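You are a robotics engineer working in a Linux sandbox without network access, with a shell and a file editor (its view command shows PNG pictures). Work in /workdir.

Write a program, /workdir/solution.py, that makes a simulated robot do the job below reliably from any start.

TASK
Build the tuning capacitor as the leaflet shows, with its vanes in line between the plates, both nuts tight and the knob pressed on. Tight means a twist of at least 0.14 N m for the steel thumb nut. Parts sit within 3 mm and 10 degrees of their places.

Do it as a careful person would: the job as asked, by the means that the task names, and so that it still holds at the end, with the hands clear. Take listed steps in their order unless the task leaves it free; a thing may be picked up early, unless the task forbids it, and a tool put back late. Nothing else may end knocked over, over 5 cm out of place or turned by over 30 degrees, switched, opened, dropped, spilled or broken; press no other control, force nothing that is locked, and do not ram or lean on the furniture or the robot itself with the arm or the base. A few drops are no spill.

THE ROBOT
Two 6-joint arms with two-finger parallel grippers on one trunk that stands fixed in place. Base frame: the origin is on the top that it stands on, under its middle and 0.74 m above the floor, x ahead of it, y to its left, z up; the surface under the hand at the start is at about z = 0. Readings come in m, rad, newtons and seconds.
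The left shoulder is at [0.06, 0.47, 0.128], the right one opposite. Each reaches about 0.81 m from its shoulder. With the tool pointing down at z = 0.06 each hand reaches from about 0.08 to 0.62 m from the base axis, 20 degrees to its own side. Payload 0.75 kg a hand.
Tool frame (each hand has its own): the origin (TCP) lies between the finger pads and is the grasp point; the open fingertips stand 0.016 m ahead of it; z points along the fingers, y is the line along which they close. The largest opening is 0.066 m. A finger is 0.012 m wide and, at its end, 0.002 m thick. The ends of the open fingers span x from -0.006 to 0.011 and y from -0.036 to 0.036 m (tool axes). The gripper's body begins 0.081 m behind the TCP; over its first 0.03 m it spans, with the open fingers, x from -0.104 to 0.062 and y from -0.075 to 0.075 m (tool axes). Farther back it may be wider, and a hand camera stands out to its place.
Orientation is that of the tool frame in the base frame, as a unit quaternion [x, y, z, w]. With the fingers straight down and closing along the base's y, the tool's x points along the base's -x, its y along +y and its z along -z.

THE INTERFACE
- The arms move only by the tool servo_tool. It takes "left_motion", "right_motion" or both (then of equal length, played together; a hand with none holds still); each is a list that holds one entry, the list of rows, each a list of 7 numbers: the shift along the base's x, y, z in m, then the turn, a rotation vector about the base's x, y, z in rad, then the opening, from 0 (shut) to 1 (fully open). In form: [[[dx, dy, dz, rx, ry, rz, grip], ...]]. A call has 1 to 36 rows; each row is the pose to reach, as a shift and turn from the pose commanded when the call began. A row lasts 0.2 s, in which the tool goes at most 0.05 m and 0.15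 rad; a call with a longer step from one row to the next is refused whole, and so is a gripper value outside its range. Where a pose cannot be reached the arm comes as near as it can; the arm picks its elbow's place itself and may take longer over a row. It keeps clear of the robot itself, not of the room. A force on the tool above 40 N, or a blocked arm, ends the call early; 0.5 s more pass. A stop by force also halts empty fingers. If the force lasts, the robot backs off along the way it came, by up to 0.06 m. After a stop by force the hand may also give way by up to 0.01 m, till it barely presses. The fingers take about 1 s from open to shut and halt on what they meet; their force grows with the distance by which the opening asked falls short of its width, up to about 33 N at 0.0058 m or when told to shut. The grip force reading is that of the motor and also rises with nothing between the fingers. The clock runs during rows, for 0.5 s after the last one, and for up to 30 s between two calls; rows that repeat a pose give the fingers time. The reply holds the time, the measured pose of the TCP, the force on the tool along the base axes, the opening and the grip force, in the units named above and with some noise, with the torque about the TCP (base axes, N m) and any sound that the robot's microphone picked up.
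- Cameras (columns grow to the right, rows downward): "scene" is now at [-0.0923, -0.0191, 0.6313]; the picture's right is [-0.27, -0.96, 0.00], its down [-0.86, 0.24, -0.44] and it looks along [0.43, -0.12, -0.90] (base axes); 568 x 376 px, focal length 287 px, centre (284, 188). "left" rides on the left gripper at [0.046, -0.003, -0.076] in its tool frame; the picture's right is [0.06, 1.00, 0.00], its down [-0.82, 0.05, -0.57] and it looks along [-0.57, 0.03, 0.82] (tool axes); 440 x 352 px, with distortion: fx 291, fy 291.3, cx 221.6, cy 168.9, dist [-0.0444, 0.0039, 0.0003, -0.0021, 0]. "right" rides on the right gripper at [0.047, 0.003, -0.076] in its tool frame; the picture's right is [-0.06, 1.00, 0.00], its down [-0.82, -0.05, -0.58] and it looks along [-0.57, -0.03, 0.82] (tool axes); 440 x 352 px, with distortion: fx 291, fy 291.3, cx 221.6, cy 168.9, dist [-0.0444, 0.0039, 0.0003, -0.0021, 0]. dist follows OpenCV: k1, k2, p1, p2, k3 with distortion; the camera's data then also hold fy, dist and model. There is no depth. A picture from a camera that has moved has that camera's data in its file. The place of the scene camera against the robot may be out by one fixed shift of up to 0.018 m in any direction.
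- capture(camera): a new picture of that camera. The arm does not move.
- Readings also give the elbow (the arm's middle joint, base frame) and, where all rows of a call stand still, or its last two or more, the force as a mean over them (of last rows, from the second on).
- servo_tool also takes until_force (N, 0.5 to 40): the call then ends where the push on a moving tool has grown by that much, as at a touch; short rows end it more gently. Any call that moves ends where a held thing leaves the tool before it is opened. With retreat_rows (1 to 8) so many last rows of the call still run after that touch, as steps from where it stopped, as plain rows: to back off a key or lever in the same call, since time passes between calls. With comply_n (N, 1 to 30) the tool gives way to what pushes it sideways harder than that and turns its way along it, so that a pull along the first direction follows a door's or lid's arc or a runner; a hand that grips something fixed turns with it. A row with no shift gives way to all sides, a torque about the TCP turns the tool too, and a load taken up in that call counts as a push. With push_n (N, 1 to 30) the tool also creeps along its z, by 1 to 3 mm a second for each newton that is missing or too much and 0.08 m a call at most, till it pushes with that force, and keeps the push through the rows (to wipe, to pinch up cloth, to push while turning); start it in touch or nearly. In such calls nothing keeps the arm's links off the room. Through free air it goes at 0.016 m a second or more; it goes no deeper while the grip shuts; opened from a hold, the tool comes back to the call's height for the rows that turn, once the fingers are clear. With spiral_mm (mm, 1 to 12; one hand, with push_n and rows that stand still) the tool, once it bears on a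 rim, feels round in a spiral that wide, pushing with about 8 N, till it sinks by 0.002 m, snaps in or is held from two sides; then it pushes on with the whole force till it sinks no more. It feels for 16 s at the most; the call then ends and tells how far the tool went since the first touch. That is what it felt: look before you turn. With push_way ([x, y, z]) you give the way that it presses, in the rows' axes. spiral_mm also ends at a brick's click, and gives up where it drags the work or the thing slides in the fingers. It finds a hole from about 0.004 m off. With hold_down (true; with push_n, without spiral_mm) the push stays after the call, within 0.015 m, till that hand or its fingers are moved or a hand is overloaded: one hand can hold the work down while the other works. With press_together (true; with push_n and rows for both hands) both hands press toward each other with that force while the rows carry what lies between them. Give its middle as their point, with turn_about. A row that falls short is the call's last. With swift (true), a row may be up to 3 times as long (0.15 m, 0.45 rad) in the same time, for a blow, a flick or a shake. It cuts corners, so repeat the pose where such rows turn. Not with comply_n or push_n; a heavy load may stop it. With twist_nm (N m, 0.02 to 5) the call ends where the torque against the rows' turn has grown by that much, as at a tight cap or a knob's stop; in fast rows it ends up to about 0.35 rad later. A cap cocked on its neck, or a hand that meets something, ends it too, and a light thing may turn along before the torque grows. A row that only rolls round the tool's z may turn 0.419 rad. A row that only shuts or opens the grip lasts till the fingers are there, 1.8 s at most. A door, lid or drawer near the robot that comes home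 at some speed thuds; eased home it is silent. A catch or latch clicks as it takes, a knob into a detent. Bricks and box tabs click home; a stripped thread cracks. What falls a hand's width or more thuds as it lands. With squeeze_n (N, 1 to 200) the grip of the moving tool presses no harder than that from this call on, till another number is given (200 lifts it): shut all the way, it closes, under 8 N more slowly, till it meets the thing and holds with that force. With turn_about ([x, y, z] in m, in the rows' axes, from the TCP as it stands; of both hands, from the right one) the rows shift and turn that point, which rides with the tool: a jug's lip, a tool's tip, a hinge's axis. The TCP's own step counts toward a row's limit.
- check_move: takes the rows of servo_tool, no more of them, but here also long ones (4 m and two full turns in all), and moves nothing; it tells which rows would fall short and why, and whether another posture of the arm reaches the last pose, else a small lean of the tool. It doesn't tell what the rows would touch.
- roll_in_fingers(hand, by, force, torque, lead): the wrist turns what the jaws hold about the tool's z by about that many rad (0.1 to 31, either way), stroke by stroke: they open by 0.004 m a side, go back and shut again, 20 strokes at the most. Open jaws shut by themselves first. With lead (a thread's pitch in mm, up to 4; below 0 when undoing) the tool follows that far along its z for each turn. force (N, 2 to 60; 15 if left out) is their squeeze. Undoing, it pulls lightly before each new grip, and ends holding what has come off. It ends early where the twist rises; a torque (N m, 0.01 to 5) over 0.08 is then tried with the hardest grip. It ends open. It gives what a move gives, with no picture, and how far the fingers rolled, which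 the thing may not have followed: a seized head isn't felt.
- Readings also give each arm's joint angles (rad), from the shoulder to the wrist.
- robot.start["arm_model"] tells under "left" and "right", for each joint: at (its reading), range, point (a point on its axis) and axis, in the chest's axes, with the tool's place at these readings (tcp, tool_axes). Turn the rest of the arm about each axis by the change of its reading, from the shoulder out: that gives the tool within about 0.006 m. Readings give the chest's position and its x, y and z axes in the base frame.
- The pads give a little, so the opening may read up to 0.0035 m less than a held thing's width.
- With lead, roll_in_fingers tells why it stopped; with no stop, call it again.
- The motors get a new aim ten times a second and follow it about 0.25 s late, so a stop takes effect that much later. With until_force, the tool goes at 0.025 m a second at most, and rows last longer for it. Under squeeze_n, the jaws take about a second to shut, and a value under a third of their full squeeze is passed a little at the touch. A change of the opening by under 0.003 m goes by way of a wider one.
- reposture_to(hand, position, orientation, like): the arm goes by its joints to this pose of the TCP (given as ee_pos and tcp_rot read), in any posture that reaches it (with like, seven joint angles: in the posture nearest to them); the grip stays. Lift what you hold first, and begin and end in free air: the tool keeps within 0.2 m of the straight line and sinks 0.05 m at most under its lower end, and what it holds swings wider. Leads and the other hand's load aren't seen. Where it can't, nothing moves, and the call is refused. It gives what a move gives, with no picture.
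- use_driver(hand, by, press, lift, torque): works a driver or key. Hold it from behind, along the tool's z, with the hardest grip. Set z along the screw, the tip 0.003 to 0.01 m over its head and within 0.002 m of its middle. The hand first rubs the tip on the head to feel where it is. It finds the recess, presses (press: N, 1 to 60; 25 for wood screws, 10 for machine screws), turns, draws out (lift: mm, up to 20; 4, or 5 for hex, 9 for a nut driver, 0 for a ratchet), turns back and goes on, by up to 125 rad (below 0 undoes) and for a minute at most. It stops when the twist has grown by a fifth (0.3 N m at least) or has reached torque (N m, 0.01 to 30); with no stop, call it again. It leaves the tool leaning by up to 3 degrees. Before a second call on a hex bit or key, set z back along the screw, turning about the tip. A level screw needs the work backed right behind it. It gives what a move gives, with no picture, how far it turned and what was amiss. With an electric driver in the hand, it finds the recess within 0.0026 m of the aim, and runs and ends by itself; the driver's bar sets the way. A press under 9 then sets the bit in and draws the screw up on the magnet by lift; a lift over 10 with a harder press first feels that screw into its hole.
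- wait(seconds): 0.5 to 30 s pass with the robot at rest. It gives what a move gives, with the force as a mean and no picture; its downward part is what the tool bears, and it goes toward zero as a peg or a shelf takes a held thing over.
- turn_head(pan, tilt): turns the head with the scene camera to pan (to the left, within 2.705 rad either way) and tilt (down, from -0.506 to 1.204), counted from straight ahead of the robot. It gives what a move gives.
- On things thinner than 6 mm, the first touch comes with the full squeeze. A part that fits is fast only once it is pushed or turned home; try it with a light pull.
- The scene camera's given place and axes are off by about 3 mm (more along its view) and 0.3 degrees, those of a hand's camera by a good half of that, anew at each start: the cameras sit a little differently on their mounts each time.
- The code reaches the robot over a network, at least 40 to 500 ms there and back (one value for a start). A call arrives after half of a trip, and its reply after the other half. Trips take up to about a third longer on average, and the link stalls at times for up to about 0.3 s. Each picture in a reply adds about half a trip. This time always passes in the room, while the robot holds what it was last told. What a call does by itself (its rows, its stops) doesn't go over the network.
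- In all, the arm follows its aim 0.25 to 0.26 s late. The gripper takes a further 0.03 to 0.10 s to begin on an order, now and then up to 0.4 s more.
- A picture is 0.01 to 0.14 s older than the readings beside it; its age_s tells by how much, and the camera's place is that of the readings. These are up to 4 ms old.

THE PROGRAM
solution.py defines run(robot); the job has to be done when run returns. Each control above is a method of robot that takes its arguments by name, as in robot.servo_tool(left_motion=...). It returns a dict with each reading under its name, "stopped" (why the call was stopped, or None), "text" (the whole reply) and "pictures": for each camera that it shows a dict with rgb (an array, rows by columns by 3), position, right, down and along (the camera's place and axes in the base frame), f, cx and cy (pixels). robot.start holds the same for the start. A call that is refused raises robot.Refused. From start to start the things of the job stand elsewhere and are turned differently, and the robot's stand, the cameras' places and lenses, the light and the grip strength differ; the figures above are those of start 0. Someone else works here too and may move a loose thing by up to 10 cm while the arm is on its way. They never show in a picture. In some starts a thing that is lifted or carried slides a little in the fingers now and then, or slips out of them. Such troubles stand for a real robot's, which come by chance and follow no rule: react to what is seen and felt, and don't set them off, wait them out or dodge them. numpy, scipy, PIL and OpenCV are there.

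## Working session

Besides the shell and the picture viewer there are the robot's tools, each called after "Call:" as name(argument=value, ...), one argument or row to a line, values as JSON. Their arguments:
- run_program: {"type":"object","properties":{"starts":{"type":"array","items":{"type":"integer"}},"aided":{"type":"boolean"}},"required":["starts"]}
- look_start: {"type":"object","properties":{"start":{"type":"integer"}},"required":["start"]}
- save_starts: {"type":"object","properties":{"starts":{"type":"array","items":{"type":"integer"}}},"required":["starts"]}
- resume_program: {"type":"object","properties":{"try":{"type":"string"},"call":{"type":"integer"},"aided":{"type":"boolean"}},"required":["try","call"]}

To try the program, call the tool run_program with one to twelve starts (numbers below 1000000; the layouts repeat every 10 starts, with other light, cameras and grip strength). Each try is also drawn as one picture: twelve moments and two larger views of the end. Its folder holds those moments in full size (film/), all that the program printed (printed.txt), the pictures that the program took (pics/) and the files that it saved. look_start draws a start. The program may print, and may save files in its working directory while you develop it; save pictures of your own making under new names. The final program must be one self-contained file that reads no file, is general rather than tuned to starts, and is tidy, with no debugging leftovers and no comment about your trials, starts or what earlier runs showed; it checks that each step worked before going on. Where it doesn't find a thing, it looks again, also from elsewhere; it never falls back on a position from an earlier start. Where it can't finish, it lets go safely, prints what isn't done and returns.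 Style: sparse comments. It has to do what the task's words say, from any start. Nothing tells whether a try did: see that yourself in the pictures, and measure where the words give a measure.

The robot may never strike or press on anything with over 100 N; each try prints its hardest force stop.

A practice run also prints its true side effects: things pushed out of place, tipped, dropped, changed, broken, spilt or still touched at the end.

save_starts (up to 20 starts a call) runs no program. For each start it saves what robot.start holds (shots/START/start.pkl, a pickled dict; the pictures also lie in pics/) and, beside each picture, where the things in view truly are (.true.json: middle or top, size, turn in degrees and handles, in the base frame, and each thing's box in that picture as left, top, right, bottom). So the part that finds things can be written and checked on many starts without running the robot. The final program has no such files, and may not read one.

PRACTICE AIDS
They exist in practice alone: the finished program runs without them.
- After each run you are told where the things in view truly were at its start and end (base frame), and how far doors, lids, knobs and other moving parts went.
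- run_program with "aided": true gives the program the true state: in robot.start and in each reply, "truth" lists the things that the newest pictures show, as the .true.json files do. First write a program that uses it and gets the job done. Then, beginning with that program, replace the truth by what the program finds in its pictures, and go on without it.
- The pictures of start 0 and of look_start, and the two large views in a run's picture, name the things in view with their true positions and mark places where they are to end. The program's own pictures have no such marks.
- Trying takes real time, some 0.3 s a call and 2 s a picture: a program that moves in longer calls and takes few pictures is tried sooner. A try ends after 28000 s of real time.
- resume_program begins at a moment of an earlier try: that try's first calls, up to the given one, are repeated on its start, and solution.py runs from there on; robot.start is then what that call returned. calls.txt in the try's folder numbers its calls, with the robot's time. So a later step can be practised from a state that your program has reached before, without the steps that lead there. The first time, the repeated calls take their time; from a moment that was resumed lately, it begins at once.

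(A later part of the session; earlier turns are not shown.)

```bash
cd /workdir; cut -c1-230 runs/012_start2/printed.txt | grep -v 'cal v' | sed -n 1,140p
```

```text
[1 1100s]    jaws 31.2 force 0.0
[2 1103s]    roll -3.81 -> q6 -2.498 aim -2.505 M [-0.25  0.06 -0.02] F [-2.8 -9.2  0.9] w 31.2 [206.64 -13.49 133.84]
[3 1103s]   INSPECT v0 0.71 n63 [-0.3   0.18  5.65  7.25 -7.31 -0.  ]
[4 1103s]    TRUTH [('white end plat', [0.192, -0.063, 0.105], -90.0), ('steel thumb nu', [0.202, -0.008, 0.122], -114.0)]
[4 1103s]    foot [194.92 -67.3 ] -0.57
[7 1108s]    settle n=3 miss 0.40 dz 0.5
[8 1109s]    jaws 19.4 force 32.9
[9 1110s]    bear 10 F [ 1.2  1.6 12.2] M [-0.18  0.07  0.06] [206.8  -11.56 137.07]
[10 1118s]    roll 5.00 -> q6 2.494 aim 2.500 M [-0.4   0.04  0.07] F [ 3.6  9.1 18.1] w 19.3 [206.6  -10.98 135.67]
[11 1120s]    bear 0 F [ -5.9 -15.5  -7.5] M [ 0.46 -0.33  0.  ] [206.44 -11.05 135.91]
[12 1122s]    jaws 31.6 force 0.0
[13 1126s]    roll -4.99 -> q6 -2.496 aim -2.497 M [-0.34  0.03 -0.02] F [ 3.7 11.8  4.2] w 31.6 [206.95 -10.11 138.12]
[14 1126s]   INSPECT v1 0.63 n63 [-0.33  0.33  5.24 10.6  -1.78 -0.  ]
[15 1126s]    TRUTH [('white end plat', [0.192, -0.063, 0.105], -90.0), ('steel thumb nu', [0.202, -0.008, 0.121], -46.0)]
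[15 1126s]    foot [194.91 -67.32] -0.57
[17 1129s]    settle n=2 miss 0.26 dz -0.6
[18 1130s]    jaws 20.7 force 33.2
[19 1132s]    bear 10 F [ 4.6 15.1 18. ] M [-0.29  0.09 -0.02] [206.69 -11.65 135.42]
[20 1142s]    roll 4.99 -> q6 2.487 aim 2.498 M [-0.25  0.04  0.07] F [ 4.9 16.  16.3] w 19.3 [206.28 -10.14 134.15]
[21 1144s]    bear 0 F [-2.  -4.9 -2.4] M [ 0.46 -0.27 -0.02] [206.21 -10.12 134.22]
[22 1145s]    jaws 31.4 force 0.2
[23 1149s]    roll -4.99 -> q6 -2.492 aim -2.500 M [ 0.19 -0.07 -0.1 ] F [ 1.3  2.3 -1.3] w 31.4 [206.73  -9.91 133.7 ]
[24 1149s]   INSPECT v2 0.60 n63 [-0.3   0.27  4.75 12.17 -2.42 -0.  ]
[25 1149s]    TRUTH [('white end plat', [0.192, -0.063, 0.105], -90.0), ('steel thumb nu', [0.202, -0.008, 0.12], 42.0)]
[25 1149s]    foot [194.9  -67.35] -0.57
[27 1152s]    settle n=2 miss 0.70 dz -1.3
[28 1153s]    jaws 20.4 force 33.1
[29 1155s]    bear 10 F [ 3.6 12.4 16.7] M [-0.3   0.09  0.01] [206.19 -12.22 134.26]
[30 1166s]    roll 4.99 -> q6 2.492 aim 2.500 M [-0.24  0.08  0.06] F [ 3.1  6.6 13.2] w 20.3 [207.12 -12.35 133.06]
[31 1168s]    bear 0 F [-1.1 -5.9 -9.4] M [ 0.44 -0.27  0.  ] [207.02 -12.17 133.19]
[32 1169s]    jaws 30.6 force 0.2
[33 1173s]    roll -4.99 -> q6 -2.498 aim -2.500 M [-0.32  0.01 -0.01] F [ 2.9 11.3  3.5] w 30.6 [207.35 -11.87 134.87]
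[34 1173s]   INSPECT v3 0.71 n63 [-0.17  0.28  4.22  6.1  -8.05 -0.  ]
[35 1173s]    TRUTH [('white end plat', [0.192, -0.064, 0.105], -90.0), ('steel thumb nu', [0.202, -0.008, 0.119], 119.0)]
[35 1173s]    foot [194.9  -67.36] -0.57
[35 1173s]    settle n=0 miss 0.61 dz -0.4
[36 1175s]    jaws 20.8 force 32.5
[37 1177s]    bear 10 F [ 1.3  1.9 12.6] M [-0.12  0.13  0.03] [207.02 -11.8  134.5 ]
[38 1188s]    roll 5.00 -> q6 2.498 aim 2.500 M [-0.31  0.03  0.05] F [ 4.5 13.8 16.7] w 20.3 [206.72 -11.58 132.86]
[39 1189s]    bear 0 F [-2.7 -4.3 -2.9] M [ 0.38 -0.34  0.01] [206.65 -11.56 132.93]
[40 1191s]    jaws 31.4 force 0.0
[41 1195s]    roll -5.00 -> q6 -2.489 aim -2.498 M [-0.27  0.13 -0.04] F [ 3.5 10.2  2. ] w 31.4 [206.69 -11.3  134.47]
[42 1195s]   INSPECT v4 0.69 n47 [-0.04  0.14  2.59 -2.25 -1.19 -0.  ]
[43 1195s]    TRUTH [('white end plat', [0.192, -0.064, 0.105], -90.0), ('steel thumb nu', [0.202, -0.008, 0.119], -169.0)]
[43 1195s]    foot [194.89 -67.37] -0.57
[43 1195s]    settle n=0 miss 0.51 dz 1.0
[44 1197s]    jaws 19.5 force 33.0
[45 1198s]    bear 10 F [ 0.8  3.4 12.8] M [-0.17  0.1   0.  ] [206.77 -12.01 134.23]
[46 1209s]    roll 5.00 -> q6 2.494 aim 2.500 M [-0.19  0.04  0.04] F [ 4.3 10.5 15. ] w 19.6 [206.75 -11.48 132.71]
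[47 1211s]    bear 0 F [-0.8 -4.9 -1.1] M [ 0.48 -0.36  0.  ] [206.61 -11.45 132.78]
[48 1212s]    jaws 31.4 force 0.0
[49 1216s]    roll -4.99 -> q6 -2.494 aim -2.500 M [-0.32  0.01 -0.02] F [ 4.4 11.7  2.8] w 31.4 [207.15 -10.79 134.31]
[50 1216s]   INSPECT v5 0.71 n47 [-0.11  0.16  2.34 -0.42  0.58  0.  ]
[51 1216s]    TRUTH [('white end plat', [0.192, -0.064, 0.106], -90.0), ('steel thumb nu', [0.202, -0.008, 0.118], -92.0)]
[51 1216s]    foot [194.89 -67.38] -0.57
[52 1218s]    settle n=1 miss 0.48 dz -0.8
[53 1219s]    jaws 20.6 force 33.2
[54 1221s]    bear 10 F [ 0.6  1.4 11.1] M [0.06 0.1  0.  ] [206.52 -12.12 132.31]
[55 1228s]    roll 4.98 -> q6 2.492 aim 2.500 M [ 0.31 -0.03  0.02] F [-0.9 -5.4  7.3] w 20.5 [206.52 -11.9  131.15]
[56 1230s]    bear 0 F [ -2.6 -10.4  -3.7] M [ 0.45 -0.28 -0.02] [206.42 -11.8  131.11]
[57 1231s]    jaws 30.4 force 0.0
[58 1235s]    roll -4.99 -> q6 -2.496 aim -2.500 M [-0.1  -0.06 -0.02] F [1.4 8.1 1.4] w 30.4 [206.35 -11.77 133.25]
[59 1235s]   INSPECT v6 0.70 n47 [ 0.01 -0.14  1.26 11.85  1.    0.  ]
[60 1235s]    TRUTH [('white end plat', [0.192, -0.064, 0.106], -90.0), ('steel thumb nu', [0.202, -0.009, 0.117], -15.0)]
[60 1235s]    foot [194.88 -67.4 ] -0.57
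[60 1235s]    settle n=0 miss 0.24 dz 1.3
[61 1237s]    jaws 20.6 force 33.0
[62 1239s]    bear 10 F [ 0.2 -0.5  8.8] M [ 0.08  0.02 -0.04] [207.   -11.69 132.89]
[63 1249s]    roll 5.00 -> q6 2.492 aim 2.500 M [-0.32 -0.11  0.1 ] F [ 2.6  8.7 12.9] w 20.5 [206.55 -11.18 131.39]
[64 1251s]    bear 0 F [ -3.3 -10.7  -6.9] M [ 0.45 -0.38  0.  ] [206.27 -11.18 131.51]
[65 1253s]    jaws 31.5 force 0.1
[66 1257s]    roll -4.99 -> q6 -2.484 aim -2.495 M [ 0.1   0.   -0.02] F [ 2.3  5.7 -1.6] w 31.5 [206.2  -10.97 131.96]
[67 1257s]   INSPECT v7 0.74 n47 [-0.04 -0.07  0.35 14.08  3.09 -0.  ]
[68 1257s]    TRUTH [('white end plat', [0.192, -0.064, 0.106], -90.0), ('steel thumb nu', [0.202, -0.009, 0.116], 56.0)]
[68 1257s]    foot [194.88 -67.4 ] -0.57
[69 1259s]    settle n=1 miss 0.49 dz -0.7
[70 1260s]    jaws 19.4 force 32.9
[71 1261s]    bear 10 F [ 4.3  9.9 14.1] M [-0.21  0.09  0.01] [207.21 -11.78 130.3 ]
[72 1272s] !! servo_tool stopped in row 26 (right hand): the torque grew by the amount asked; the commanded pose is now the measured one []
[72 1272s]    roll 4.98 -> q6 1.288 aim 1.288 M [ 0.14 -0.25 -0.13] F [-1.7 -2.4 -0.1] w 19.4 [205.38 -11.54 129.48]
[73 1272s]    TRUTH [('white end plat', [0.192, -0.064, 0.106], -90.0), ('steel thumb nu', [0.202, -0.009, 0.116], -157.0)]
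[74 1274s]    bear 14 F [ 0.2 -2.8 15.8] M [ 0.28  0.06 -0.07] [205.52 -11.56 129.26]
[75 1275s]    roll 0.03 -> q6 1.304 aim 1.318 M [0.15 0.12 0.1 ] F [ 0.9 -2.8 16.1] w 19.4 [205.63 -11.59 129.26]
[76 1276s]    roll 0.03 -> q6 1.332 aim 1.348 M [0.14 0.1  0.15] F [-1.9 -3.2 15.4] w 19.4 [205.64 -11.59 129.19]
[77 1277s]    roll 0.03 -> q6 1.361 aim 1.378 M [0.18 0.11 0.1 ] F [-0.4 -3.1 14.8] w 19.4 [205.64 -11.58 129.19]
[78 1279s]    roll 0.03 -> q6 1.389 aim 1.408 M [0.19 0.09 0.08] F [-0.9 -3.6 14.9] w 19.4 [205.71 -11.32 129.31]
[79 1280s]    roll 0.03 -> q6 1.417 aim 1.438 M [0.24 0.12 0.15] F [-1.2 -3.6 14.6] w 19.4 [205.64 -11.54 129.28]
[80 1280s]    TRUTH [('white end plat', [0.192, -0.064, 0.106], -90.0), ('steel thumb nu', [0.202, -0.009, 0.116], -164.0)]
[81 1281s]    roll 0.03 -> q6 1.445 aim 1.468 M [0.25 0.06 0.13] F [-1.1 -3.1 14.4] w 19.4 [205.65 -11.53 129.28]
[82 1283s]    roll 0.03 -> q6 1.477 aim 1.498 M [0.24 0.11 0.12] F [-1.6 -3.6 14.8] w 19.4 [205.66 -11.52 129.28]
[83 1284s]    roll 0.03 -> q6 1.503 aim 1.528 M [0.21 0.04 0.16] F [-0.6 -3.3 16. ] w 19.4 [205.66 -11.52 129.21]
[84 1285s]    roll 0.03 -> q6 1.541 aim 1.558 M [0.14 0.15 0.13] F [-0.7 -2.5 15.7] w 19.4 [205.78 -11.56 129.14]
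[85 1287s]    roll 0.03 -> q6 1.567 aim 1.588 M [0.23 0.1  0.19] F [-1.2 -3.4 15.3] w 19.4 [205.79 -11.55 129.14]
[86 1287s]    TRUTH [('white end plat', [0.192, -0.064, 0.106], -90.0), ('steel thumb nu', [0.202, -0.009, 0.116], -172.0)]
[87 1288s]    roll 0.03 -> q6 1.592 aim 1.618 M [0.24 0.06 0.22] F [-0.5 -3.5 14.8] w 19.4 [205.79 -11.5  129.15]
[88 1289s]    roll 0.03 -> q6 1.627 aim 1.648 M [0.23 0.08 0.19] F [-1.6 -3.4 13.7] w 19.4 [205.59 -11.34 128.95]
[89 1290s]    roll 0.03 -> q6 1.660 aim 1.678 M [0.18 0.09 0.23] F [ 1.3 -2.4 14.8] w 19.4 [205.39 -11.27 128.95]
[90 1292s]    roll 0.03 -> q6 1.684 aim 1.708 M [0.19 0.02 0.21] F [-1.  -1.7 15.3] w 19.4 [205.5  -11.3  128.88]
[91 1293s]    roll 0.03 -> q6 1.717 aim 1.738 M [0.16 0.05 0.22] F [ 0.2 -2.3 15.8] w 19.4 [205.51 -11.31 128.81]
[92 1293s]    TRUTH [('white end plat', [0.192, -0.064, 0.106], -90.0), ('steel thumb nu', [0.202, -0.009, 0.116], -179.0)]
[93 1294s]    roll 0.03 -> q6 1.749 aim 1.768 M [ 0.47 -0.03  0.23] F [ -4.2 -11.9  11.1] w 19.6 [205.63 -11.33 128.82]
[94 1296s]    roll 0.03 -> q6 1.778 aim 1.798 M [ 0.52 -0.04  0.24] F [ -3.  -12.9  11.5] w 19.6 [205.72 -11.   128.6 ]
[95 1297s]    roll 0.03 -> q6 1.806 aim 1.828 M [ 0.51 -0.06  0.21] F [ -2.8 -11.2  11.5] w 19.6 [205.43 -11.03 128.63]
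[96 1298s]    roll 0.03 -> q6 1.834 aim 1.858 M [ 0.46 -0.04  0.25] F [ -3.9 -13.1  10.6] w 19.6 [205.43 -11.05 128.55]
[97 1299s]    roll 0.03 -> q6 1.864 aim 1.888 M [-0.17  0.13  0.22] F [ 3.6  8.8 21.1] w 19.6 [205.45 -11.1  128.14]
[98 1299s]    TRUTH [('white end plat', [0.192, -0.064, 0.106], -90.0), ('steel thumb nu', [0.202, -0.009, 0.116], 175.0)]
[99 1301s]    roll 0.03 -> q6 1.892 aim 1.918 M [-0.23  0.1   0.28] F [ 2.5  9.6 21.2] w 19.6 [205.55 -10.81 127.71]
[100 1302s]    roll 0.03 -> q6 1.918 aim 1.948 M [ 0.46 -0.02  0.28] F [-1.5 -7.8 12.4] w 19.6 [205.56 -10.8  127.71]
[101 1303s]    roll 0.03 -> q6 1.951 aim 1.978 M [ 0.41 -0.04  0.33] F [-1.7 -6.5 11.9] w 19.6 [205.62 -11.05 127.76]
[102 1305s]    roll 0.03 -> q6 1.981 aim 2.008 M [ 0.52 -0.05  0.34] F [-3.4 -9.4  9.7] w 19.7 [205.65 -10.89 127.82]
[103 1306s]    roll 0.03 -> q6 2.009 aim 2.038 M [ 0.49 -0.06  0.34] F [-2.7 -9.2  9.8] w 19.7 [205.65 -10.91 127.75]
[104 1306s]    TRUTH [('white end plat', [0.192, -0.064, 0.106], -90.0), ('steel thumb nu', [0.202, -0.009, 0.116], 168.0)]
[105 1307s]    roll 0.03 -> q6 2.047 aim 2.068 M [-0.19  0.14  0.28] F [ 1.9  9.5 21.2] w 19.9 [205.62 -10.77 127.37]
[106 1309s]    roll 0.03 -> q6 2.070 aim 2.098 M [ 0.45 -0.09  0.29] F [-2.7 -9.8  9.5] w 20.0 [205.26 -10.58 127.1 ]
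[107 1310s]    roll 0.03 -> q6 2.101 aim 2.128 M [ 0.47 -0.08  0.33] F [-2.5 -8.   9.6] w 20.0 [205.27 -10.4  127.1 ]
[108 1311s]    roll 0.03 -> q6 2.135 aim 2.158 M [0.11 0.06 0.37] F [ 0.   0.7 13.5] w 20.4 [205.2  -10.3  127.12]
[109 1312s]    roll 0.03 -> q6 2.168 aim 2.188 M [-0.1   0.06  0.34] F [ 1.4  2.4 16.4] w 20.5 [205.06 -10.19 127.13]
[110 1312s]    TRUTH [('white end plat', [0.191, -0.064, 0.106], -91.0), ('steel thumb nu', [0.202, -0.009, 0.116], 166.0)]
[111 1314s]    roll 0.03 -> q6 2.187 aim 2.218 M [ 0.16 -0.29  0.33] F [-1.2 -2.1 11.8] w 20.5 [204.94 -10.11 127.14]
[112 1315s]    roll 0.03 -> q6 2.225 aim 2.248 M [0.04 0.03 0.31] F [ 0.6  0.3 12.9] w 20.6 [204.86  -9.56 127.15]
[113 1316s]    roll 0.03 -> q6 2.250 aim 2.278 M [ 0.21 -0.36  0.33] F [-3.2 -1.9 11. ] w 20.6 [204.79  -9.46 127.17]
[114 1318s]    roll 0.03 -> q6 2.283 aim 2.308 M [0.11 0.02 0.25] F [ 0.3  2.1 13.4] w 20.7 [204.78  -9.26 126.85]
[115 1319s]    roll 0.03 -> q6 2.328 aim 2.338 M [-0.15  0.05  0.14] F [ 1.6  5.8 14.3] w 20.6 [204.79  -8.98 126.79]
[116 1319s]    TRUTH [('white end plat', [0.191, -0.064, 0.106], -91.0), ('steel thumb nu', [0.202, -0.009, 0.116], 164.0)]
[117 1320s]    roll 0.03 -> q6 2.351 aim 2.368 M [-0.17 -0.15  0.24] F [ 0.4  7.4 14.7] w 20.2 [204.7   -8.65 126.97]
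[118 1322s]    roll 0.03 -> q6 2.374 aim 2.398 M [ 0.5  -0.07  0.31] F [-2.1 -5.1  8.7] w 20.1 [204.7   -8.61 127.14]
[119 1323s]    roll 0.03 -> q6 2.400 aim 2.428 M [-0.25  0.14  0.36] F [ 2.6  9.6 16.6] w 20.1 [204.8   -8.55 127.16]
[120 1324s]    roll 0.03 -> q6 2.424 aim 2.458 M [0.34 0.   0.35] F [ 1.   2.5 10.7] w 20.1 [204.91  -8.48 126.9 ]
[121 1325s]    roll 0.03 -> q6 2.457 aim 2.488 M [0.33 0.02 0.46] F [ 0.2  0.8 11.1] w 20.1 [204.99  -8.5  126.83]
[122 1325s]    TRUTH [('white end plat', [0.191, -0.064, 0.106], -91.0), ('steel thumb nu', [0.202, -0.009, 0.116], 160.0)]
[123 1327s]    roll 0.03 -> q6 2.484 aim 2.518 M [0.24 0.02 0.44] F [ 0.9  3.  10.9] w 20.1 [205.11  -8.26 126.95]
[124 1328s]    roll 0.03 -> q6 2.512 aim 2.548 M [ 0.41 -0.24  0.51] F [ 0.4 -0.2 10. ] w 20.1 [205.19  -8.27 126.96]
[125 1330s] wait [0.41, -0.29, 0.3] 2.524
[126 1331s] wait [0.39, -0.31, 0.22] 2.529
[127 1333s] wait [0.4, -0.27, 0.2] 2.531
[128 1335s]    bear 0 F [-3.2 -8.4 -2.9] M [ 0.37  0.2  -0.19] [204.8   -8.17 127.04]
[129 1336s]    jaws 31.0 force 0.1
[130 1336s]   INSPECT v8 0.79 n47 [-0.37 -0.03  0.46  9.72 -3.82 -0.  ]
[131 1336s]    TRUTH [('white end plat', [0.191, -0.064, 0.106], -91.0), ('steel thumb nu', [0.202, -0.009, 0.116], 157.0)]
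[131 1336s]    foot [194.86 -67.42] -0.57
```

```bash
cd /workdir; cat dev/events.py dev/dry.py dev/show.py dev/tools.py dev/heldseq.py; ls runs/011_start0; cat shots/0/pics/*scene*.true.json 2>/dev/null | head -c 1500; ls shots/0 shots/0/pics
```

```text
"""python3 dev/events.py 011 [starts] -> unusual events of a run"""
import sys, re, glob, numpy as np
run = sys.argv[1]
for f in sorted(glob.glob('/workdir/runs/%s_start*/printed.txt' % run), key=lambda f: int(re.findall(r'start(\d+)', f)[0])):
    s = re.findall(r'start(\d+)', f)[0]
    if len(sys.argv) > 2 and s not in sys.argv[2:]: continue
    print('==', s); step = ''; n = 0
    for l in open(f):
        l = l.rstrip(); out = None
        nums = lambda t: np.array([float(x) for x in re.findall(r'-?\d+\.?\d*(?:e-?\d+)?', t)])
        if 'STEP' in l: step = l.split('STEP')[1].strip(); n = 0
        elif ' held v' in l:
            by = nums(re.findall(r'by \[(.*?)\]', l)[0]); sc = float(l.split(' held ')[1].split()[1])
            if np.abs(by[:3]).max() > 2.5 or np.abs(by[3:]).max() > 80 or sc < 0.42: out = l.split(' at ')[0] + ' by ' + str(by.round())
        elif 'approach' in l:
            if l.endswith('None'): out = l
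            else:
                a = nums(re.findall(r'\[(.*?)\]', l)[1]); b = nums(re.findall(r'array\(\[(.*?)\]', l)[0])
                if np.linalg.norm(a[:2] - b[:2]) > 12 or 'lying' in l: out = re.sub(r'np.float\d+|array', '', l)
        elif 'refine' in l and float(l.split('refine ')[1].split()[1]) < 0.5: out = l[:60]
        elif ' jaws ' in l and float(l.split('jaws ')[1].split()[0]) < 5: out = l
        elif '!!' in l and 'torque grew' not in l or 'RELAY' in l or 'NOTE' in l: out = l
        elif not l.startswith(('[', ' ', '--', 'real')) and l: out = l
        if out:
            n += 1
            if n <= 6: print('  %-9s' % step, re.sub(r' +', ' ', out)[:135])
# planning-only dry run: ideal arms, vision answers from truth
exec(open('/workdir/dev/tools.py').read())
import json,time
N=int(sys.argv[1]); st=pickle.load(open('shots/%d/start.pkl'%N,'rb'))
things=json.load(open('shots/%d/pics/000_scene.true.json'%N))['things']
class R:
    start=st
    class Refused(Exception): pass
    def capture(s,camera): return st
    def turn_head(s,**k): pass
TIME=[0]
def follow(self,path,grip=None,rest=0,contact=False,**o):
    if grip is not None: self.width=grip
    self.push=5
    if len(path): self.q=self.aim=path[-1]
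    TIME[0]+=0.2*(len(path)+rest+1)+0.9
    return True
Arm.follow=follow; Arm.can=lambda s,p:True
def jaws(self,w,**o):
    self.width=w if w else CUR[0].width-1.5e-3; TIME[0]+=2
Arm.jaws=jaws
def look(self):
    v=View(st['pictures'][self.side]); v.arm,v.width,v.q=self,self.width,self.q; v.T=self.camera(); v.img[:]=100; TIME[0]+=.6
    for hull in Fingers(self.width).hulls(): v.hide(act(self.hand,hull),3)
    return v
Arm.look=look
_s,_f=search,fit
h=Builder(R()); CUR=[None]
h.calibration=Calibration(h.arms,shift(.191,-.064,.009)); h.board=shift(.219,-.064)
v=View(st['pictures']['scene']); v.T=h.foot@inv(search(v,FOOT.standing,inv(v.T)@h.foot,spread(12,10,.15,.7),14).T); h.plan_view=v
search=lambda view,model,prior,cov,*a,**k: Fit(prior,cov,.9,60,0)
fit=search
Calibration.update=lambda *a,**k:True
K={'square shaft':SHAFT,'fixed plate':PLATE,'brass sleeve':SLEEVE,'copper vane':VANE}
C=spread(1,1,1,1); L=[]
for t in things:
    k=K.get(t['name'])
    if not k: continue
    x,y,z=t['centre']; z0=t['foot_top_z'][0]; yaw=t['yaw']*DEG+np.pi/2
    if k is SLEEVE and t['tilt']>45: k=LYING[SLEEVE]; z0=.009*(z>.012)
    off={PLATE:-.0065,VANE:-.018}.get(k,0)
    L.append(Item(k,shift(x,y,z0)@spin(yaw)@shift(off),C,1))
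while sum(i.kind.upright is SLEEVE for i in L)<8: L.append(Item(SLEEVE,shift(.14+.03*(len(L)%4),.046,.009),C,1))
L+=[Item(END_PLATE,shift(.332,-.064,.019),C,1),Item(NUT,shift(.095,.006,.009),C,1),Item(NUT,shift(.095,-.054,.009),C,1),Item(KNOB,shift(.095,-.119,.009),C,1)]
h.items=L
_ap=Handler.approach
def ap(self,arm,item,grip):
    Bench.sighted=lambda s,v,k,c,r:[item]
    return _ap(self,arm,item,grip)
Handler.approach=ap
_g=Handler.grasp
def g(self,arm,item,grip):
    T=item.T@grip; print('   grasp',arm.side,item.kind.name,item.T[:3,3]*1e3,'lean',round(lean_of(T)/DEG),'q',arm.joints(T)); return _g(self,arm,item,grip)
Handler.grasp=g
_sd=Handler.set_down
def sd(self,arm,tool): print('   set down',tool[:3,3]*1e3,arm.joints(tool)); _sd(self,arm,tool)
Handler.set_down=sd
_h=Builder.hover
def hv(self,arm,seat):
    r=_h(self,arm,seat); T=self.holding_at(arm,*r); print('   put end %.1f'%(r[1]*1e3),'q',arm.joints(T),'clear %.1f'%(1e3*self.room().clearance(T,seat.kind.width+.006))); return r
Builder.hover=hv
_screw=Builder.screw
Builder.screw=Builder.press=lambda *a:None
if os.environ.get('HOOKS'):
    os.chdir('/tmp')
    for a in h.arms: a.reply=st
    def roll(self,angle,*a,**k):
        self.q=self.q+[0,0,0,0,0,angle*self.chain.handed]; return np.random.rand()>.3
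    Arm.roll=roll; Builder.screw=_screw
    _u=lambda self,view,model,**k: (search(view,model,inv(view.T)@self.foot,np.eye(6)),True)[1]
    Calibration.update=_u
    exec(open('/workdir/dev/hooks.py').read())
    restore(R(),(checkpoint(h),DEV['states'][0])[1])
for a in h.arms: h.park(a)
if len(sys.argv)>2: h.todo=eval(sys.argv[2])
while h.todo:
    seat=h.todo[0]; CUR[0]=seat.kind; t=time.time(); t0=TIME[0]
    h.install(seat); print(seat.kind.name,'cpu %.1f sim %d'%(time.time()-t,TIME[0]-t0))
    if h.todo[0] is seat: h.todo.pop(0)
exec(open('/workdir/dev/tools.py').read())
a=sys.argv; show(a[1],[int(x) for x in a[2].split(',')],float(a[3]) if len(a)>3 else 1.2,int(a[4]) if len(a)>4 else 3, len(a)<6)
import sys,pickle,glob,os; sys.path.insert(0,'/workdir/dev')
exec(''.join(open(f).read() for f in sorted(glob.glob('/workdir/src/*.py'))))
from mont import mont
np.set_printoptions(precision=2,suppress=True,linewidth=190)
def draw(v,model,T,s=2,im=None,col=(255,0,255)):
    if im is None:
        im=(255*(v.rgb/255.)**0.75).astype(np.uint8)
        im=cv2.resize(im,None,fx=s,fy=s,interpolation=cv2.INTER_CUBIC)
    E=shown_edges(model,T); uv,n,ok=across(v,T,E)
    for p in uv[ok]: cv2.circle(im,tuple(int(x) for x in np.rint((p+0.5)*s-0.5)),1 if s>2 else 0,col,-1)
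    return im
def view_of(d):
    T=d['T']
    v=View(dict(rgb=cv2.imdecode(d['png'],1),f=d['f'][0],fy=d['f'][1],cx=d['c'][0]+.5,cy=d['c'][1]+.5,dist=d['dist'],right=T[:3,0],down=T[:3,1],along=T[:3,2],position=T[:3,3]))
    v.__dict__.update({k:d[k] for k in d if k not in('png','f','c','dist','T')})
    if 'hand' in d and d['hand'] is not None:
        for hull in Fingers(d['width']).hulls(): v.hide(act(d['hand'],hull),3)
    return v
def load(run):
    D=pickle.load(open(glob.glob('/workdir/runs/%s/log.pkl'%run)[0],'rb')); return D
def rect(v,T,a,b,s=5,grid=10):
    xs,ys=np.meshgrid(np.arange(-a,a,1/s),np.arange(b,-b,-1/s))
    uv=v.project(act(T,np.stack([xs,ys,0*xs],-1)*MM))
    im=(255*(v.sample(uv).clip(0,255)/255.)**.7).astype(np.uint8)
    for k in range(-int(a//grid),int(a//grid)+1):
        for j in range(-int(b//grid),int(b//grid)+1):
            cv2.circle(im,(int((k*grid+a)*s),int((b-j*grid)*s)),2 if k==0 or j==0 else 1,(0,255,0),-1)
    return im
def bundle(make,p0,views,Tws,sig=None,its=(5,3,2,1.5,1.5,1.5),loc=None,show=True):
    """views: list of lists (one per world pose)."""
    names=list(p0); p=np.array([p0[k] for k in names],float); p00=p.copy()
    sig=np.array([(sig or {}).get(k,1.0) for k in names])
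    loc=np.sqrt(np.diag(spread(.25,.25,.15,.15) if loc is None else loc))
    flat=[(g,v) for g,vs in enumerate(views) for v in vs]
    Tws=list(Tws); dl=np.zeros((len(flat),6)); n=len(p); G=len(Tws); N=n+6*G+6*len(flat)
    for reach in its:
        M=make(**dict(zip(names,p))); Ms=[make(**dict(zip(names,p+1e-3*e))) for e in np.eye(n)]
        H=np.zeros((N,N)); b=np.zeros(N); res=[]
        for k,(g,v) in enumerate(flat):
            T=inv(v.T)@Tws[g]@exp6(dl[k]); eye=inv(T)[:3,3]
            A=M.edges(eye); on=A[:,6]>0; uv,nr,ok=across(v,T,A); on&=ok
            if on.sum()<5: continue
            f,w=find_edges(v,uv[on],nr[on],reach); r=((f-uv[on])*nr[on]).sum(1)
            J=np.zeros((on.sum(),N))
            for i,m in enumerate(Ms):
                B=m.edges(eye)
                if len(B)==len(A): J[:,i]=((v.px(act(T,B[on,:3]))-uv[on])*nr[on]).sum(1)/1e-3
            for i,d in enumerate(np.eye(6)*1e-5):
                J[:,n+6*g+i]=J[:,n+6*G+6*k+i]=((v.px(act(T@exp6(d),A[on,:3]))-uv[on])*nr[on]).sum(1)/1e-5
            u=w/(1+(r/max(.35,reach/4))**2)/.4
            H+=(J.T*u)@J; b+=J.T@(u*r); res.append((w*(abs(r)<.8)).mean())
        W=np.r_[sig**-2,np.tile(np.r_[[.02]*3,.003,.003,.1]**-2,G),np.tile(loc**-2,len(flat))]
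        b-=W*np.r_[p-p00,np.zeros(6*G),dl.ravel()]; H+=np.diag(W)
        x=np.linalg.solve(H,b); p+=x[:n]; dl+=x[n+6*G:].reshape(-1,6)
        Tws=[T@exp6(x[n+6*g:n+6*g+6]) for g,T in enumerate(Tws)]
    sd=np.sqrt(np.diag(np.linalg.inv(H)))[:n]
    if show:
        print(' '.join('%s=%.2f(%.2f)'%t for t in zip(names,p,sd))); print('scores',np.array(res)); print('poses',[log6(T)*1e3 for T in Tws]); print('local rms',dl.std(0)*1e3)
    M=make(**dict(zip(names,p)))
    return M,[(v,inv(v.T)@Tws[g]@exp6(dl[k])) for k,(g,v) in enumerate(flat)]
def crop(v,M,T,s=4,half=60):
    im=draw(v,M,T,s); c=v.px(act(T,M.corners())).mean(0)
    im=np.pad(im,((half*s,half*s),(half*s,half*s),(0,0))); x,y=(c.clip(0,[v.w,v.h])*s).astype(int)
    return im[y:y+2*half*s,x:x+2*half*s]
def show(run,ids,s=1.5,cols=3,marks=True):
    D=load(run) if isinstance(run,str) else run; ims=[]
    for i in ids:
        d=D['views'][i]; im=(255*(cv2.imdecode(d['png'],1)/255.)**.8).astype(np.uint8)
        im=cv2.resize(im,None,fx=s,fy=s,interpolation=cv2.INTER_CUBIC)
        for F in d['fits'] if marks else ():
            for p in F['uv']: cv2.circle(im,tuple(int(x) for x in np.rint((p+.5)*s-.5)),0 if s<2.5 else 1,(255,0,255) if F['label']=='held' else (0,255,0),-1)
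        cv2.putText(im,'v%d %s'%(i,d['tag']),(5,16),0,.55,(255,255,0),1); ims.append(im)
    h=max(i.shape[0] for i in ims); w=max(i.shape[1] for i in ims)
    ims=[np.pad(i,((0,h-i.shape[0]),(0,w-i.shape[1]),(0,0))) for i in ims]; ims+=[ims[0]*0]*(-len(ims)%cols)
    cv2.imwrite('/tmp/m.png',np.vstack([np.hstack(ims[k:k+cols]) for k in range(0,len(ims),cols)])[...,::-1])
exec(open('/workdir/dev/tools.py').read())
import re
KN={k.name:k for k in Bench.KINDS+list(LYING.values())}
def sequences(run):
    """lists of (view id, line) from each closing of the jaws on"""
    seqs=[]; last=''
    for l in open('/workdir/runs/%s/printed.txt'%run):
        if ' held v' in l:
            i=int(re.findall(r'held v(\d+)',l)[0]); foot=[float(x) for x in re.findall(r'in foot \[(.*?)\]',l)[0].split()]
            if ' jaws ' in last: seqs.append([])
            if seqs: seqs[-1].append((i,foot))
        if 'check' not in l: last=l
    return seqs
calls.txt
film
film.png
log.pkl
pics
printed.txt
solution.py
{"time_s": 0.0, "things": [{"name": "square shaft", "centre": [0.329, -0.192, 0.068], "size": [0.017, 0.017, 0.118], "yaw": -90.0, "tilt": 0, "foot_top_z": [0.009, 0.127], "box": [298, 104, 305, 134]}, {"name": "fixed plate", "centre": [0.099, 0.144, 0.02], "size": [0.132, 0.043, 0.002], "yaw": -90.0, "tilt": 0, "foot_top_z": [0.019, 0.021], "box": [150, 238, 214, 272]}, {"name": "brass sleeve", "centre": [0.373, -0.145, 0.016], "size": [0.014, 0.014, 0.014], "yaw": 88.0, "tilt": 0, "foot_top_z": [0.009, 0.023], "box": [277, 122, 282, 130]}, {"name": "brass sleeve", "centre": [0.197, -0.206, 0.016], "size": [0.014, 0.014, 0.014], "yaw": 6.0, "tilt": 0, "foot_top_z": [0.009, 0.023], "box": [319, 173, 326, 180]}, {"name": "fixed plate", "centre": [0.179, 0.144, 0.02], "size": [0.132, 0.043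, 0.002], "yaw": -90.0, "tilt": 0, "foot_top_z": [0.019, 0.021], "box": [147, 206, 208, 235]}, {"name": "brass sleeve", "centre": [0.238, 0.047, 0.016], "size": [0.014, 0.014, 0.014], "yaw": -110.0, "tilt": 0, "foot_top_z": [0.009, 0.023], "box": [213, 183, 220, 191]}, {"name": "brass sleeve", "centre": [0.04, -0.229, 0.007], "size": [0.014, 0.014, 0.014], "yaw": -177.0, "tilt": 0, "foot_top_z": [0.0, 0.014], "box": [351, 232, 358, 240]}, {"name": "fixed plate", "centre": [0.259, 0.144, 0.02], "size": [0.132, 0.043, 0.002], "yaw": -90.0, "tilt": 0, "foot_top_z": [0.019, 0.021], "box": [145, 176, 203, 203]}, {"name": "brass sleeve", "centre": [0.291, 0.027, 0.016], "size": [0.014, 0.014, 0.014]shots/0:
pics
start.pkl

shots/0/pics:
000_left.json
000_left.png
000_left.true.json
000_right.json
000_right.png
000_right.true.json
000_scene.json
000_scene.png
000_scene.true.json
```

View /workdir/runs/011_start9/film.png

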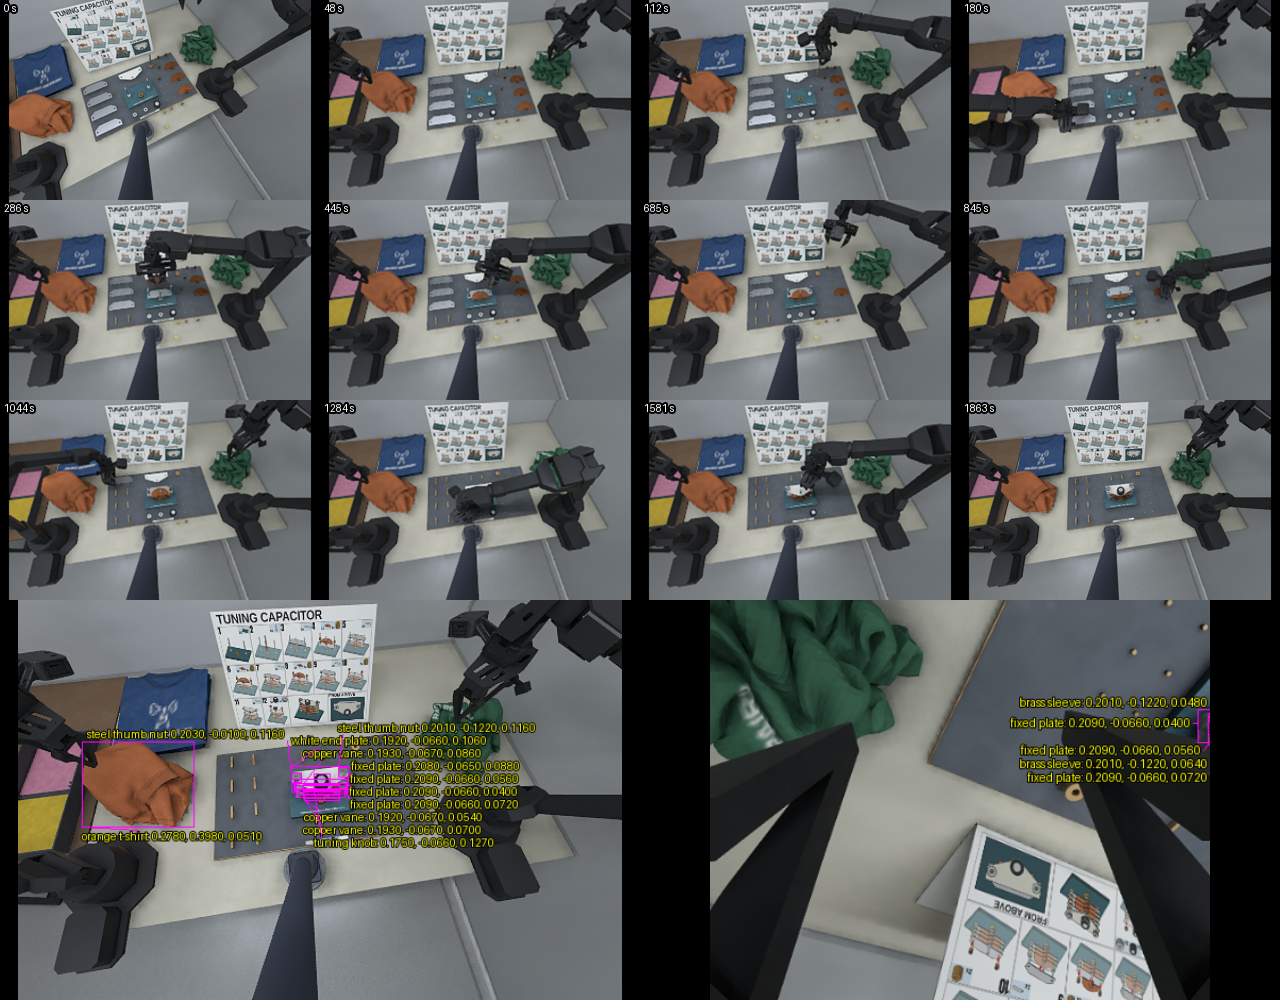

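```bash
cd /workdir; python3 dev/events.py 011 | cut -c1-150
```

```text
== 0
  7 sleeve  [395 560s] held v105 0.70 w12.2 by [ -1. -0. 4. 10. -24. -0.]
  12 sleeve [635 873s] held v164 0.63 w11.9 by [ -0. -0. -0. -1. -363. -0.]
  14 sleeve [721 982s] held v184 0.60 w12.1 by [ -0. 0. -0. 7. -353. -0.]
  14 sleeve [730 995s] held v187 0.89 w12.1 by [ -3. -0. -1. 4. -38. 1.]
  17 nut    [834 1119s] refine v212 0.00 n63 [101.16 4.3 8.85] by
  17 nut    [863 1155s] held v217 0.63 w20.7 by [ -0. 0. -4. 4. -341. -1.]
  18 nut    [931 1273s] approach v225 right [ 489.09 -184.48 -0.04] ('lying nut', (0.55), ([ 478.57, -185.12, -0.02]), 19)
  18 nut    [935 1279s] refine v226 0.27 n30 [ 478.57 -185.12 -0.02]
  18 nut    [1037 1471s] !! servo_tool stopped in row 1 (right hand): the held thing left the tool; the commanded pose is now the measured one []
  18 nut    [1037 1471s] jaws 0.0 force 25.8
  19 knob   [1101 1553s] !! servo_tool None ['heard: snap']
== 1
  3 sleeve  [184 323s] refine v51 0.00 n70 [ 364.38 -163.78 8.77] b
  14 sleeve [689 1050s] approach v179 right [ 398. -326.55 0. ] ('lying sleeve', (0.91), ([ 396.24, -326.05, -0.45]), -170)
  14 sleeve [700 1068s] RELAY right lying sleeve lean 0
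  14 sleeve [711 1089s] approach v183 right [ 281.64 -194.26 9. ] ('lying sleeve', (0.89), ([ 281.66, -194.97, 8.29]), 161)
  14 sleeve [722 1108s] RELAY right lying sleeve lean -22
  14 sleeve [755 1164s] held v191 0.68 w12.1 by [-1. -0. 3. -1. 49. 0.]
  15 sleeve [796 1232s] held v202 0.72 w12.9 by [-1. -0. 3. -1. 48. 0.]
  19 knob   [1113 1779s] !! servo_tool None ['heard: snap']
== 2
  6 vane    [342 461s] !! servo_tool stopped in row 9 (right hand): the held thing left the tool; the commanded pose is now the measured one []
  6 vane    the vane slipped out of the fingers
  19 knob   [1112 1461s] !! servo_tool None ['heard: snap']
== 3
  3 sleeve  [208 301s] held v60 0.61 w11.9 by [-1. 0. 3. 3. 6. -0.]
  7 sleeve  [395 537s] held v106 0.63 w12.8 by [ 0. 0. -2. -13. -338. 11.]
  11 sleeve [626 809s] held v166 0.72 w12.2 by [ -10. -0. 8. 6. -375. 0.]
  11 sleeve [628 811s] held v167 0.88 w12.2 by [ 2. 0. -6. -2. -170. -2.]
  11 sleeve [630 813s] held v168 0.84 w12.2 by [ 5. -0. -4. -7. 156. -3.]
  15 sleeve [783 1026s] approach v204 right [ 387.91 -254.73 0. ] ('sleeve', (0.88), ([ 375.38, -252.06, 0.17]), 0)
  15 sleeve [791 1053s] approach v206 right [ 387.56 -254.48 0. ] ('sleeve', (0.88), ([ 375.5 , -252.06, 0.22]), 0)
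  15 sleeve no sleeve could be picked up
  15 sleeve [839 1168s] approach v219 right [ 387.56 -254.62 0. ] ('sleeve', (0.89), ([ 375.84, -252.01, 0.24]), 0)
  15 sleeve no sleeve could be picked up
  15 sleeve [878 1251s] approach v229 left [183.11 171.58 9. ] None
  18 nut    the foot is not where it was
  18 nut    [1280 1900s] held v318 0.57 w21.0 by [ -1. 0. -4. -1. -360. -0.]
  18 nut    [1318 1948s] jaws 0.1 force 0.1
  18 nut    [1320 1950s] jaws 0.0 force 25.6
  19 knob   the foot is not where it was
  19 knob   [1410 2078s] approach v351 right [ 108.67 -138.81 9.15] ('knob', (0.85), ([ 91.84, -115.93, 9.08]), 0)
  19 knob   the foot is not where it was
  19 knob   [1463 2152s] approach v364 right [ 108.04 -139.18 9.11] ('knob', (0.82), ([ 91.7 , -116.19, 9.32]), 0)
  19 knob   the foot is not where it was
  19 knob   [1515 2222s] approach v377 right [ 107.54 -139.6 9.1 ] ('knob', (0.77), ([ 91.76, -116.95, 8.9 ]), 0)
  ', 20 - len(self.todo), seat.kind.name); checkpoint(self); f(self, seat); dump() <run_path>.Trouble: the knob is not in its place
== 4
  1 plate   the plate slipped out of the fingers
  3 sleeve  [236 385s] held v66 0.67 w12.6 by [ -2. -0. 4. 2. -364. 0.]
  5 plate   [312 487s] RELAY left plate lean 0
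  5 plate   there is no room to set the plate down
  5 plate   [350 575s] RELAY left plate lean 0
  5 plate   there is no room to set the plate down
  5 plate   [387 657s] RELAY left plate lean 0
  5 plate   there is no room to set the plate down
  ', 20 - len(self.todo), seat.kind.name); checkpoint(self); f(self, seat); dump() <run_path>.Trouble: the plate is not in its place
== 5
  15 sleeve [729 818s] approach v189 right [ 45.56 -269.43 0. ] ('lying sleeve', (0.88), ([ 45.82, -268.63, -0.65]), 0)
  15 sleeve [740 830s] RELAY right lying sleeve lean -35
  17 nut    [851 953s] held v217 0.18 w19.8 by [ 1. 0. 0. 1. -3. 0.]
  17 nut    [862 959s] held v218 0.21 w19.8 by [ 0. -0. 0. -0. -0. -0.]
  17 nut    [864 961s] held v219 0.21 w19.8 by [ 0. -0. 0. -0. -1. -0.]
  18 nut    [1072 1277s] !! servo_tool stopped in row 6 (right hand): the held thing left the tool; the commanded pose is now the measured one []
  18 nut    [1075 1281s] jaws 0.2 force 22.8
  18 nut    [1113 1330s] jaws 0.1 force 24.2
  18 nut    the nut could not be taken hold of
  18 nut    [1129 1352s] jaws 0.0 force 24.7
  18 nut    the nut could not be taken hold of
  ', 20 - len(self.todo), seat.kind.name); checkpoint(self); f(self, seat); dump() <run_path>.Trouble: the nut is not in its place
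== 6
  3 sleeve  [217 299s] held v57 0.73 w12.3 by [-1. 0. 3. 3. 41. 0.]
  7 sleeve  [413 527s] held v109 0.71 w12.8 by [-2. -0. 6. -9. 61. -1.]
  11 sleeve [602 743s] held v155 0.62 w12.0 by [-1. -0. 3. -3. 30. -0.]
  12 sleeve [615 761s] approach v159 right [ 404.36 -238.88 0. ] ('lying sleeve', (0.89), ([ 403.05, -241.29, -0.53]), 176)
  12 sleeve [626 776s] RELAY right lying sleeve lean -35
  12 sleeve [672 847s] held v169 0.81 w12.7 by [ -8. 0. 6. -6. -364. 0.]
  12 sleeve [674 849s] held v170 0.84 w11.9 by [ 3. -0. -6. 4. -45. 2.]
  14 sleeve [741 927s] refine v188 0.47 n70 [ 48.15 -139.57 -0.59] 
  15 sleeve [837 1050s] held v209 0.80 w12.9 by [ -6. -0. -2. -5. -424. -0.]
  15 sleeve [839 1052s] held v210 0.83 w12.9 by [ 4. 0. -1. -3. 100. -2.]
  18 nut    [1007 1283s] jaws 0.1 force 25.8
  18 nut    [1014 1299s] approach v241 right [ 493.18 -161.82 0.51] ('lying nut', (0.61), ([ 497.98, -193.4 , 0.11]), -179)
  18 nut    [1018 1305s] refine v242 0.39 n63 [ 497.98 -193.4 0.11
  18 nut    [1025 1324s] approach v243 left [490.83 149.21 0.23] ('lying nut', (0.65), ([506.85, 176.16, 0.04]), 82)
  18 nut    the left arm cannot reach [0.52 0.17 0.17]
  18 nut    Traceback (most recent call last):
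  ', 20 - len(self.todo), seat.kind.name); checkpoint(self); f(self, seat); dump() <run_path>.Trouble: the left arm cannot reach [0.52 0.17 0.17]
== 7
  11 sleeve [584 721s] approach v150 right [401.53 -36.94 0. ] ('lying sleeve', (0.86), ([400.99, -38.03, -0.32]), -169)
  11 sleeve [598 738s] RELAY right lying sleeve lean -22
  14 sleeve [777 957s] held v193 0.68 w12.1 by [-1. 0. 3. 3. 21. -0.]
  15 sleeve [805 1003s] RELAY left sleeve lean 0
  15 sleeve [860 1057s] RELAY left sleeve lean 0
  15 sleeve there is no room to set the sleeve down
  17 nut    [1021 1277s] refine v233 0.09 n63 [110.9 14.88 6.99] b
  18 nut    [1154 1476s] approach v253 right [ 458.9 -229.49 -0.01] ('lying nut', (0.67), ([ 452.02, -240.14, 0.33]), 93)
  18 nut    [1158 1482s] refine v254 0.00 n63 [ 452.02 -240.14 0.33
  18 nut    [1166 1498s] approach v256 right [ 350.32 -204.53 9.18] ('lying nut', (0.6), ([ 377.17, -179.39, 0.08]), -1)
  18 nut    [1170 1503s] refine v257 0.34 n29 [ 377.17 -179.39 0.08
  18 nut    [1196 1535s] approach v260 right [ 351.05 -204.42 9.1 ] ('lying nut', (0.57), ([ 375.5 , -184.14, 0.04]), 0)
  18 nut    [1200 1540s] refine v261 0.37 n29 [ 375.5 -184.14 0.04
  ', 20 - len(self.todo), seat.kind.name); checkpoint(self); f(self, seat); dump() <run_path>.Trouble: the nut is not in its place
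== 8
  1 plate   [112 228s] held v32 0.78 w41.5 by [ 0. -0. 3. 7. 71. 1.]
  4 sleeve  [246 438s] held v68 0.76 w12.6 by [-1. 0. 3. 2. 51. 0.]
  8 sleeve  [426 728s] held v114 0.67 w12.7 by [ -6. -1. 1. -3. -387. -0.]
  8 sleeve  [435 743s] held v118 0.76 w12.0 by [ -1. 0. -1. 2. -132. 1.]
  8 sleeve  [439 749s] held v120 0.75 w11.9 by [ 3. -0. -0. 0. 16. 1.]
  11 sleeve [583 972s] held v159 0.77 w12.0 by [ -6. 0. 1. -0. -390. 0.]
  12 sleeve [605 1007s] !! servo_tool stopped in row 10 (right hand): the arm was blocked (upper arm on something outside); the commanded pose is n
  12 sleeve the right arm was stopped: stopped in row 10 (right hand): the arm was blocked (upper arm on something outside); the commanded pose is 
  12 sleeve [660 1114s] held v176 0.62 w12.2 by [-1. -0. 3. 1. 15. -0.]
  14 sleeve [724 1206s] !! servo_tool stopped in row 10 (right hand): the arm was blocked (upper arm on something outside); the commanded pose is n
  14 sleeve the right arm was stopped: stopped in row 10 (right hand): the arm was blocked (upper arm on something outside); the commanded pose is 
  14 sleeve [742 1250s] approach v194 left [ 97.56 174.81 9. ] None
  14 sleeve [758 1269s] !! servo_tool stopped in row 10 (right hand): the arm was blocked (upper arm on something outside); the commanded pose is n
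  14 sleeve the right arm was stopped: stopped in row 10 (right hand): the arm was blocked (upper arm on something outside); the commanded pose is 
  14 sleeve [787 1323s] !! servo_tool stopped in row 10 (right hand): the arm was blocked (upper arm on something outside); the commanded pose is n
  ', 20 - len(self.todo), seat.kind.name); checkpoint(self); f(self, seat); dump() <run_path>.Trouble: the sleeve is not in its place
== 9
  14 sleeve [733 1138s] held v186 0.68 w12.6 by [ -7. -0. -0. 1. -413. 0.]
  14 sleeve [735 1141s] held v187 0.82 w12.1 by [ 1. 0. -2. 0. -116. -1.]
  15 sleeve [776 1198s] held v196 0.65 w12.8 by [ -6. -0. -3. 3. -406. 0.]
  15 sleeve [778 1201s] held v197 0.80 w12.2 by [ -0. -0. 0. 4. -127. 2.]
  19 knob   [1085 1736s] !! servo_tool None ['heard: snap']
  19 knob   the knob does not go home
  19 knob   [1091 1748s] !! servo_tool None ['heard: pop']
  19 knob   [1146 1842s] !! servo_tool None ['heard: snap']
```

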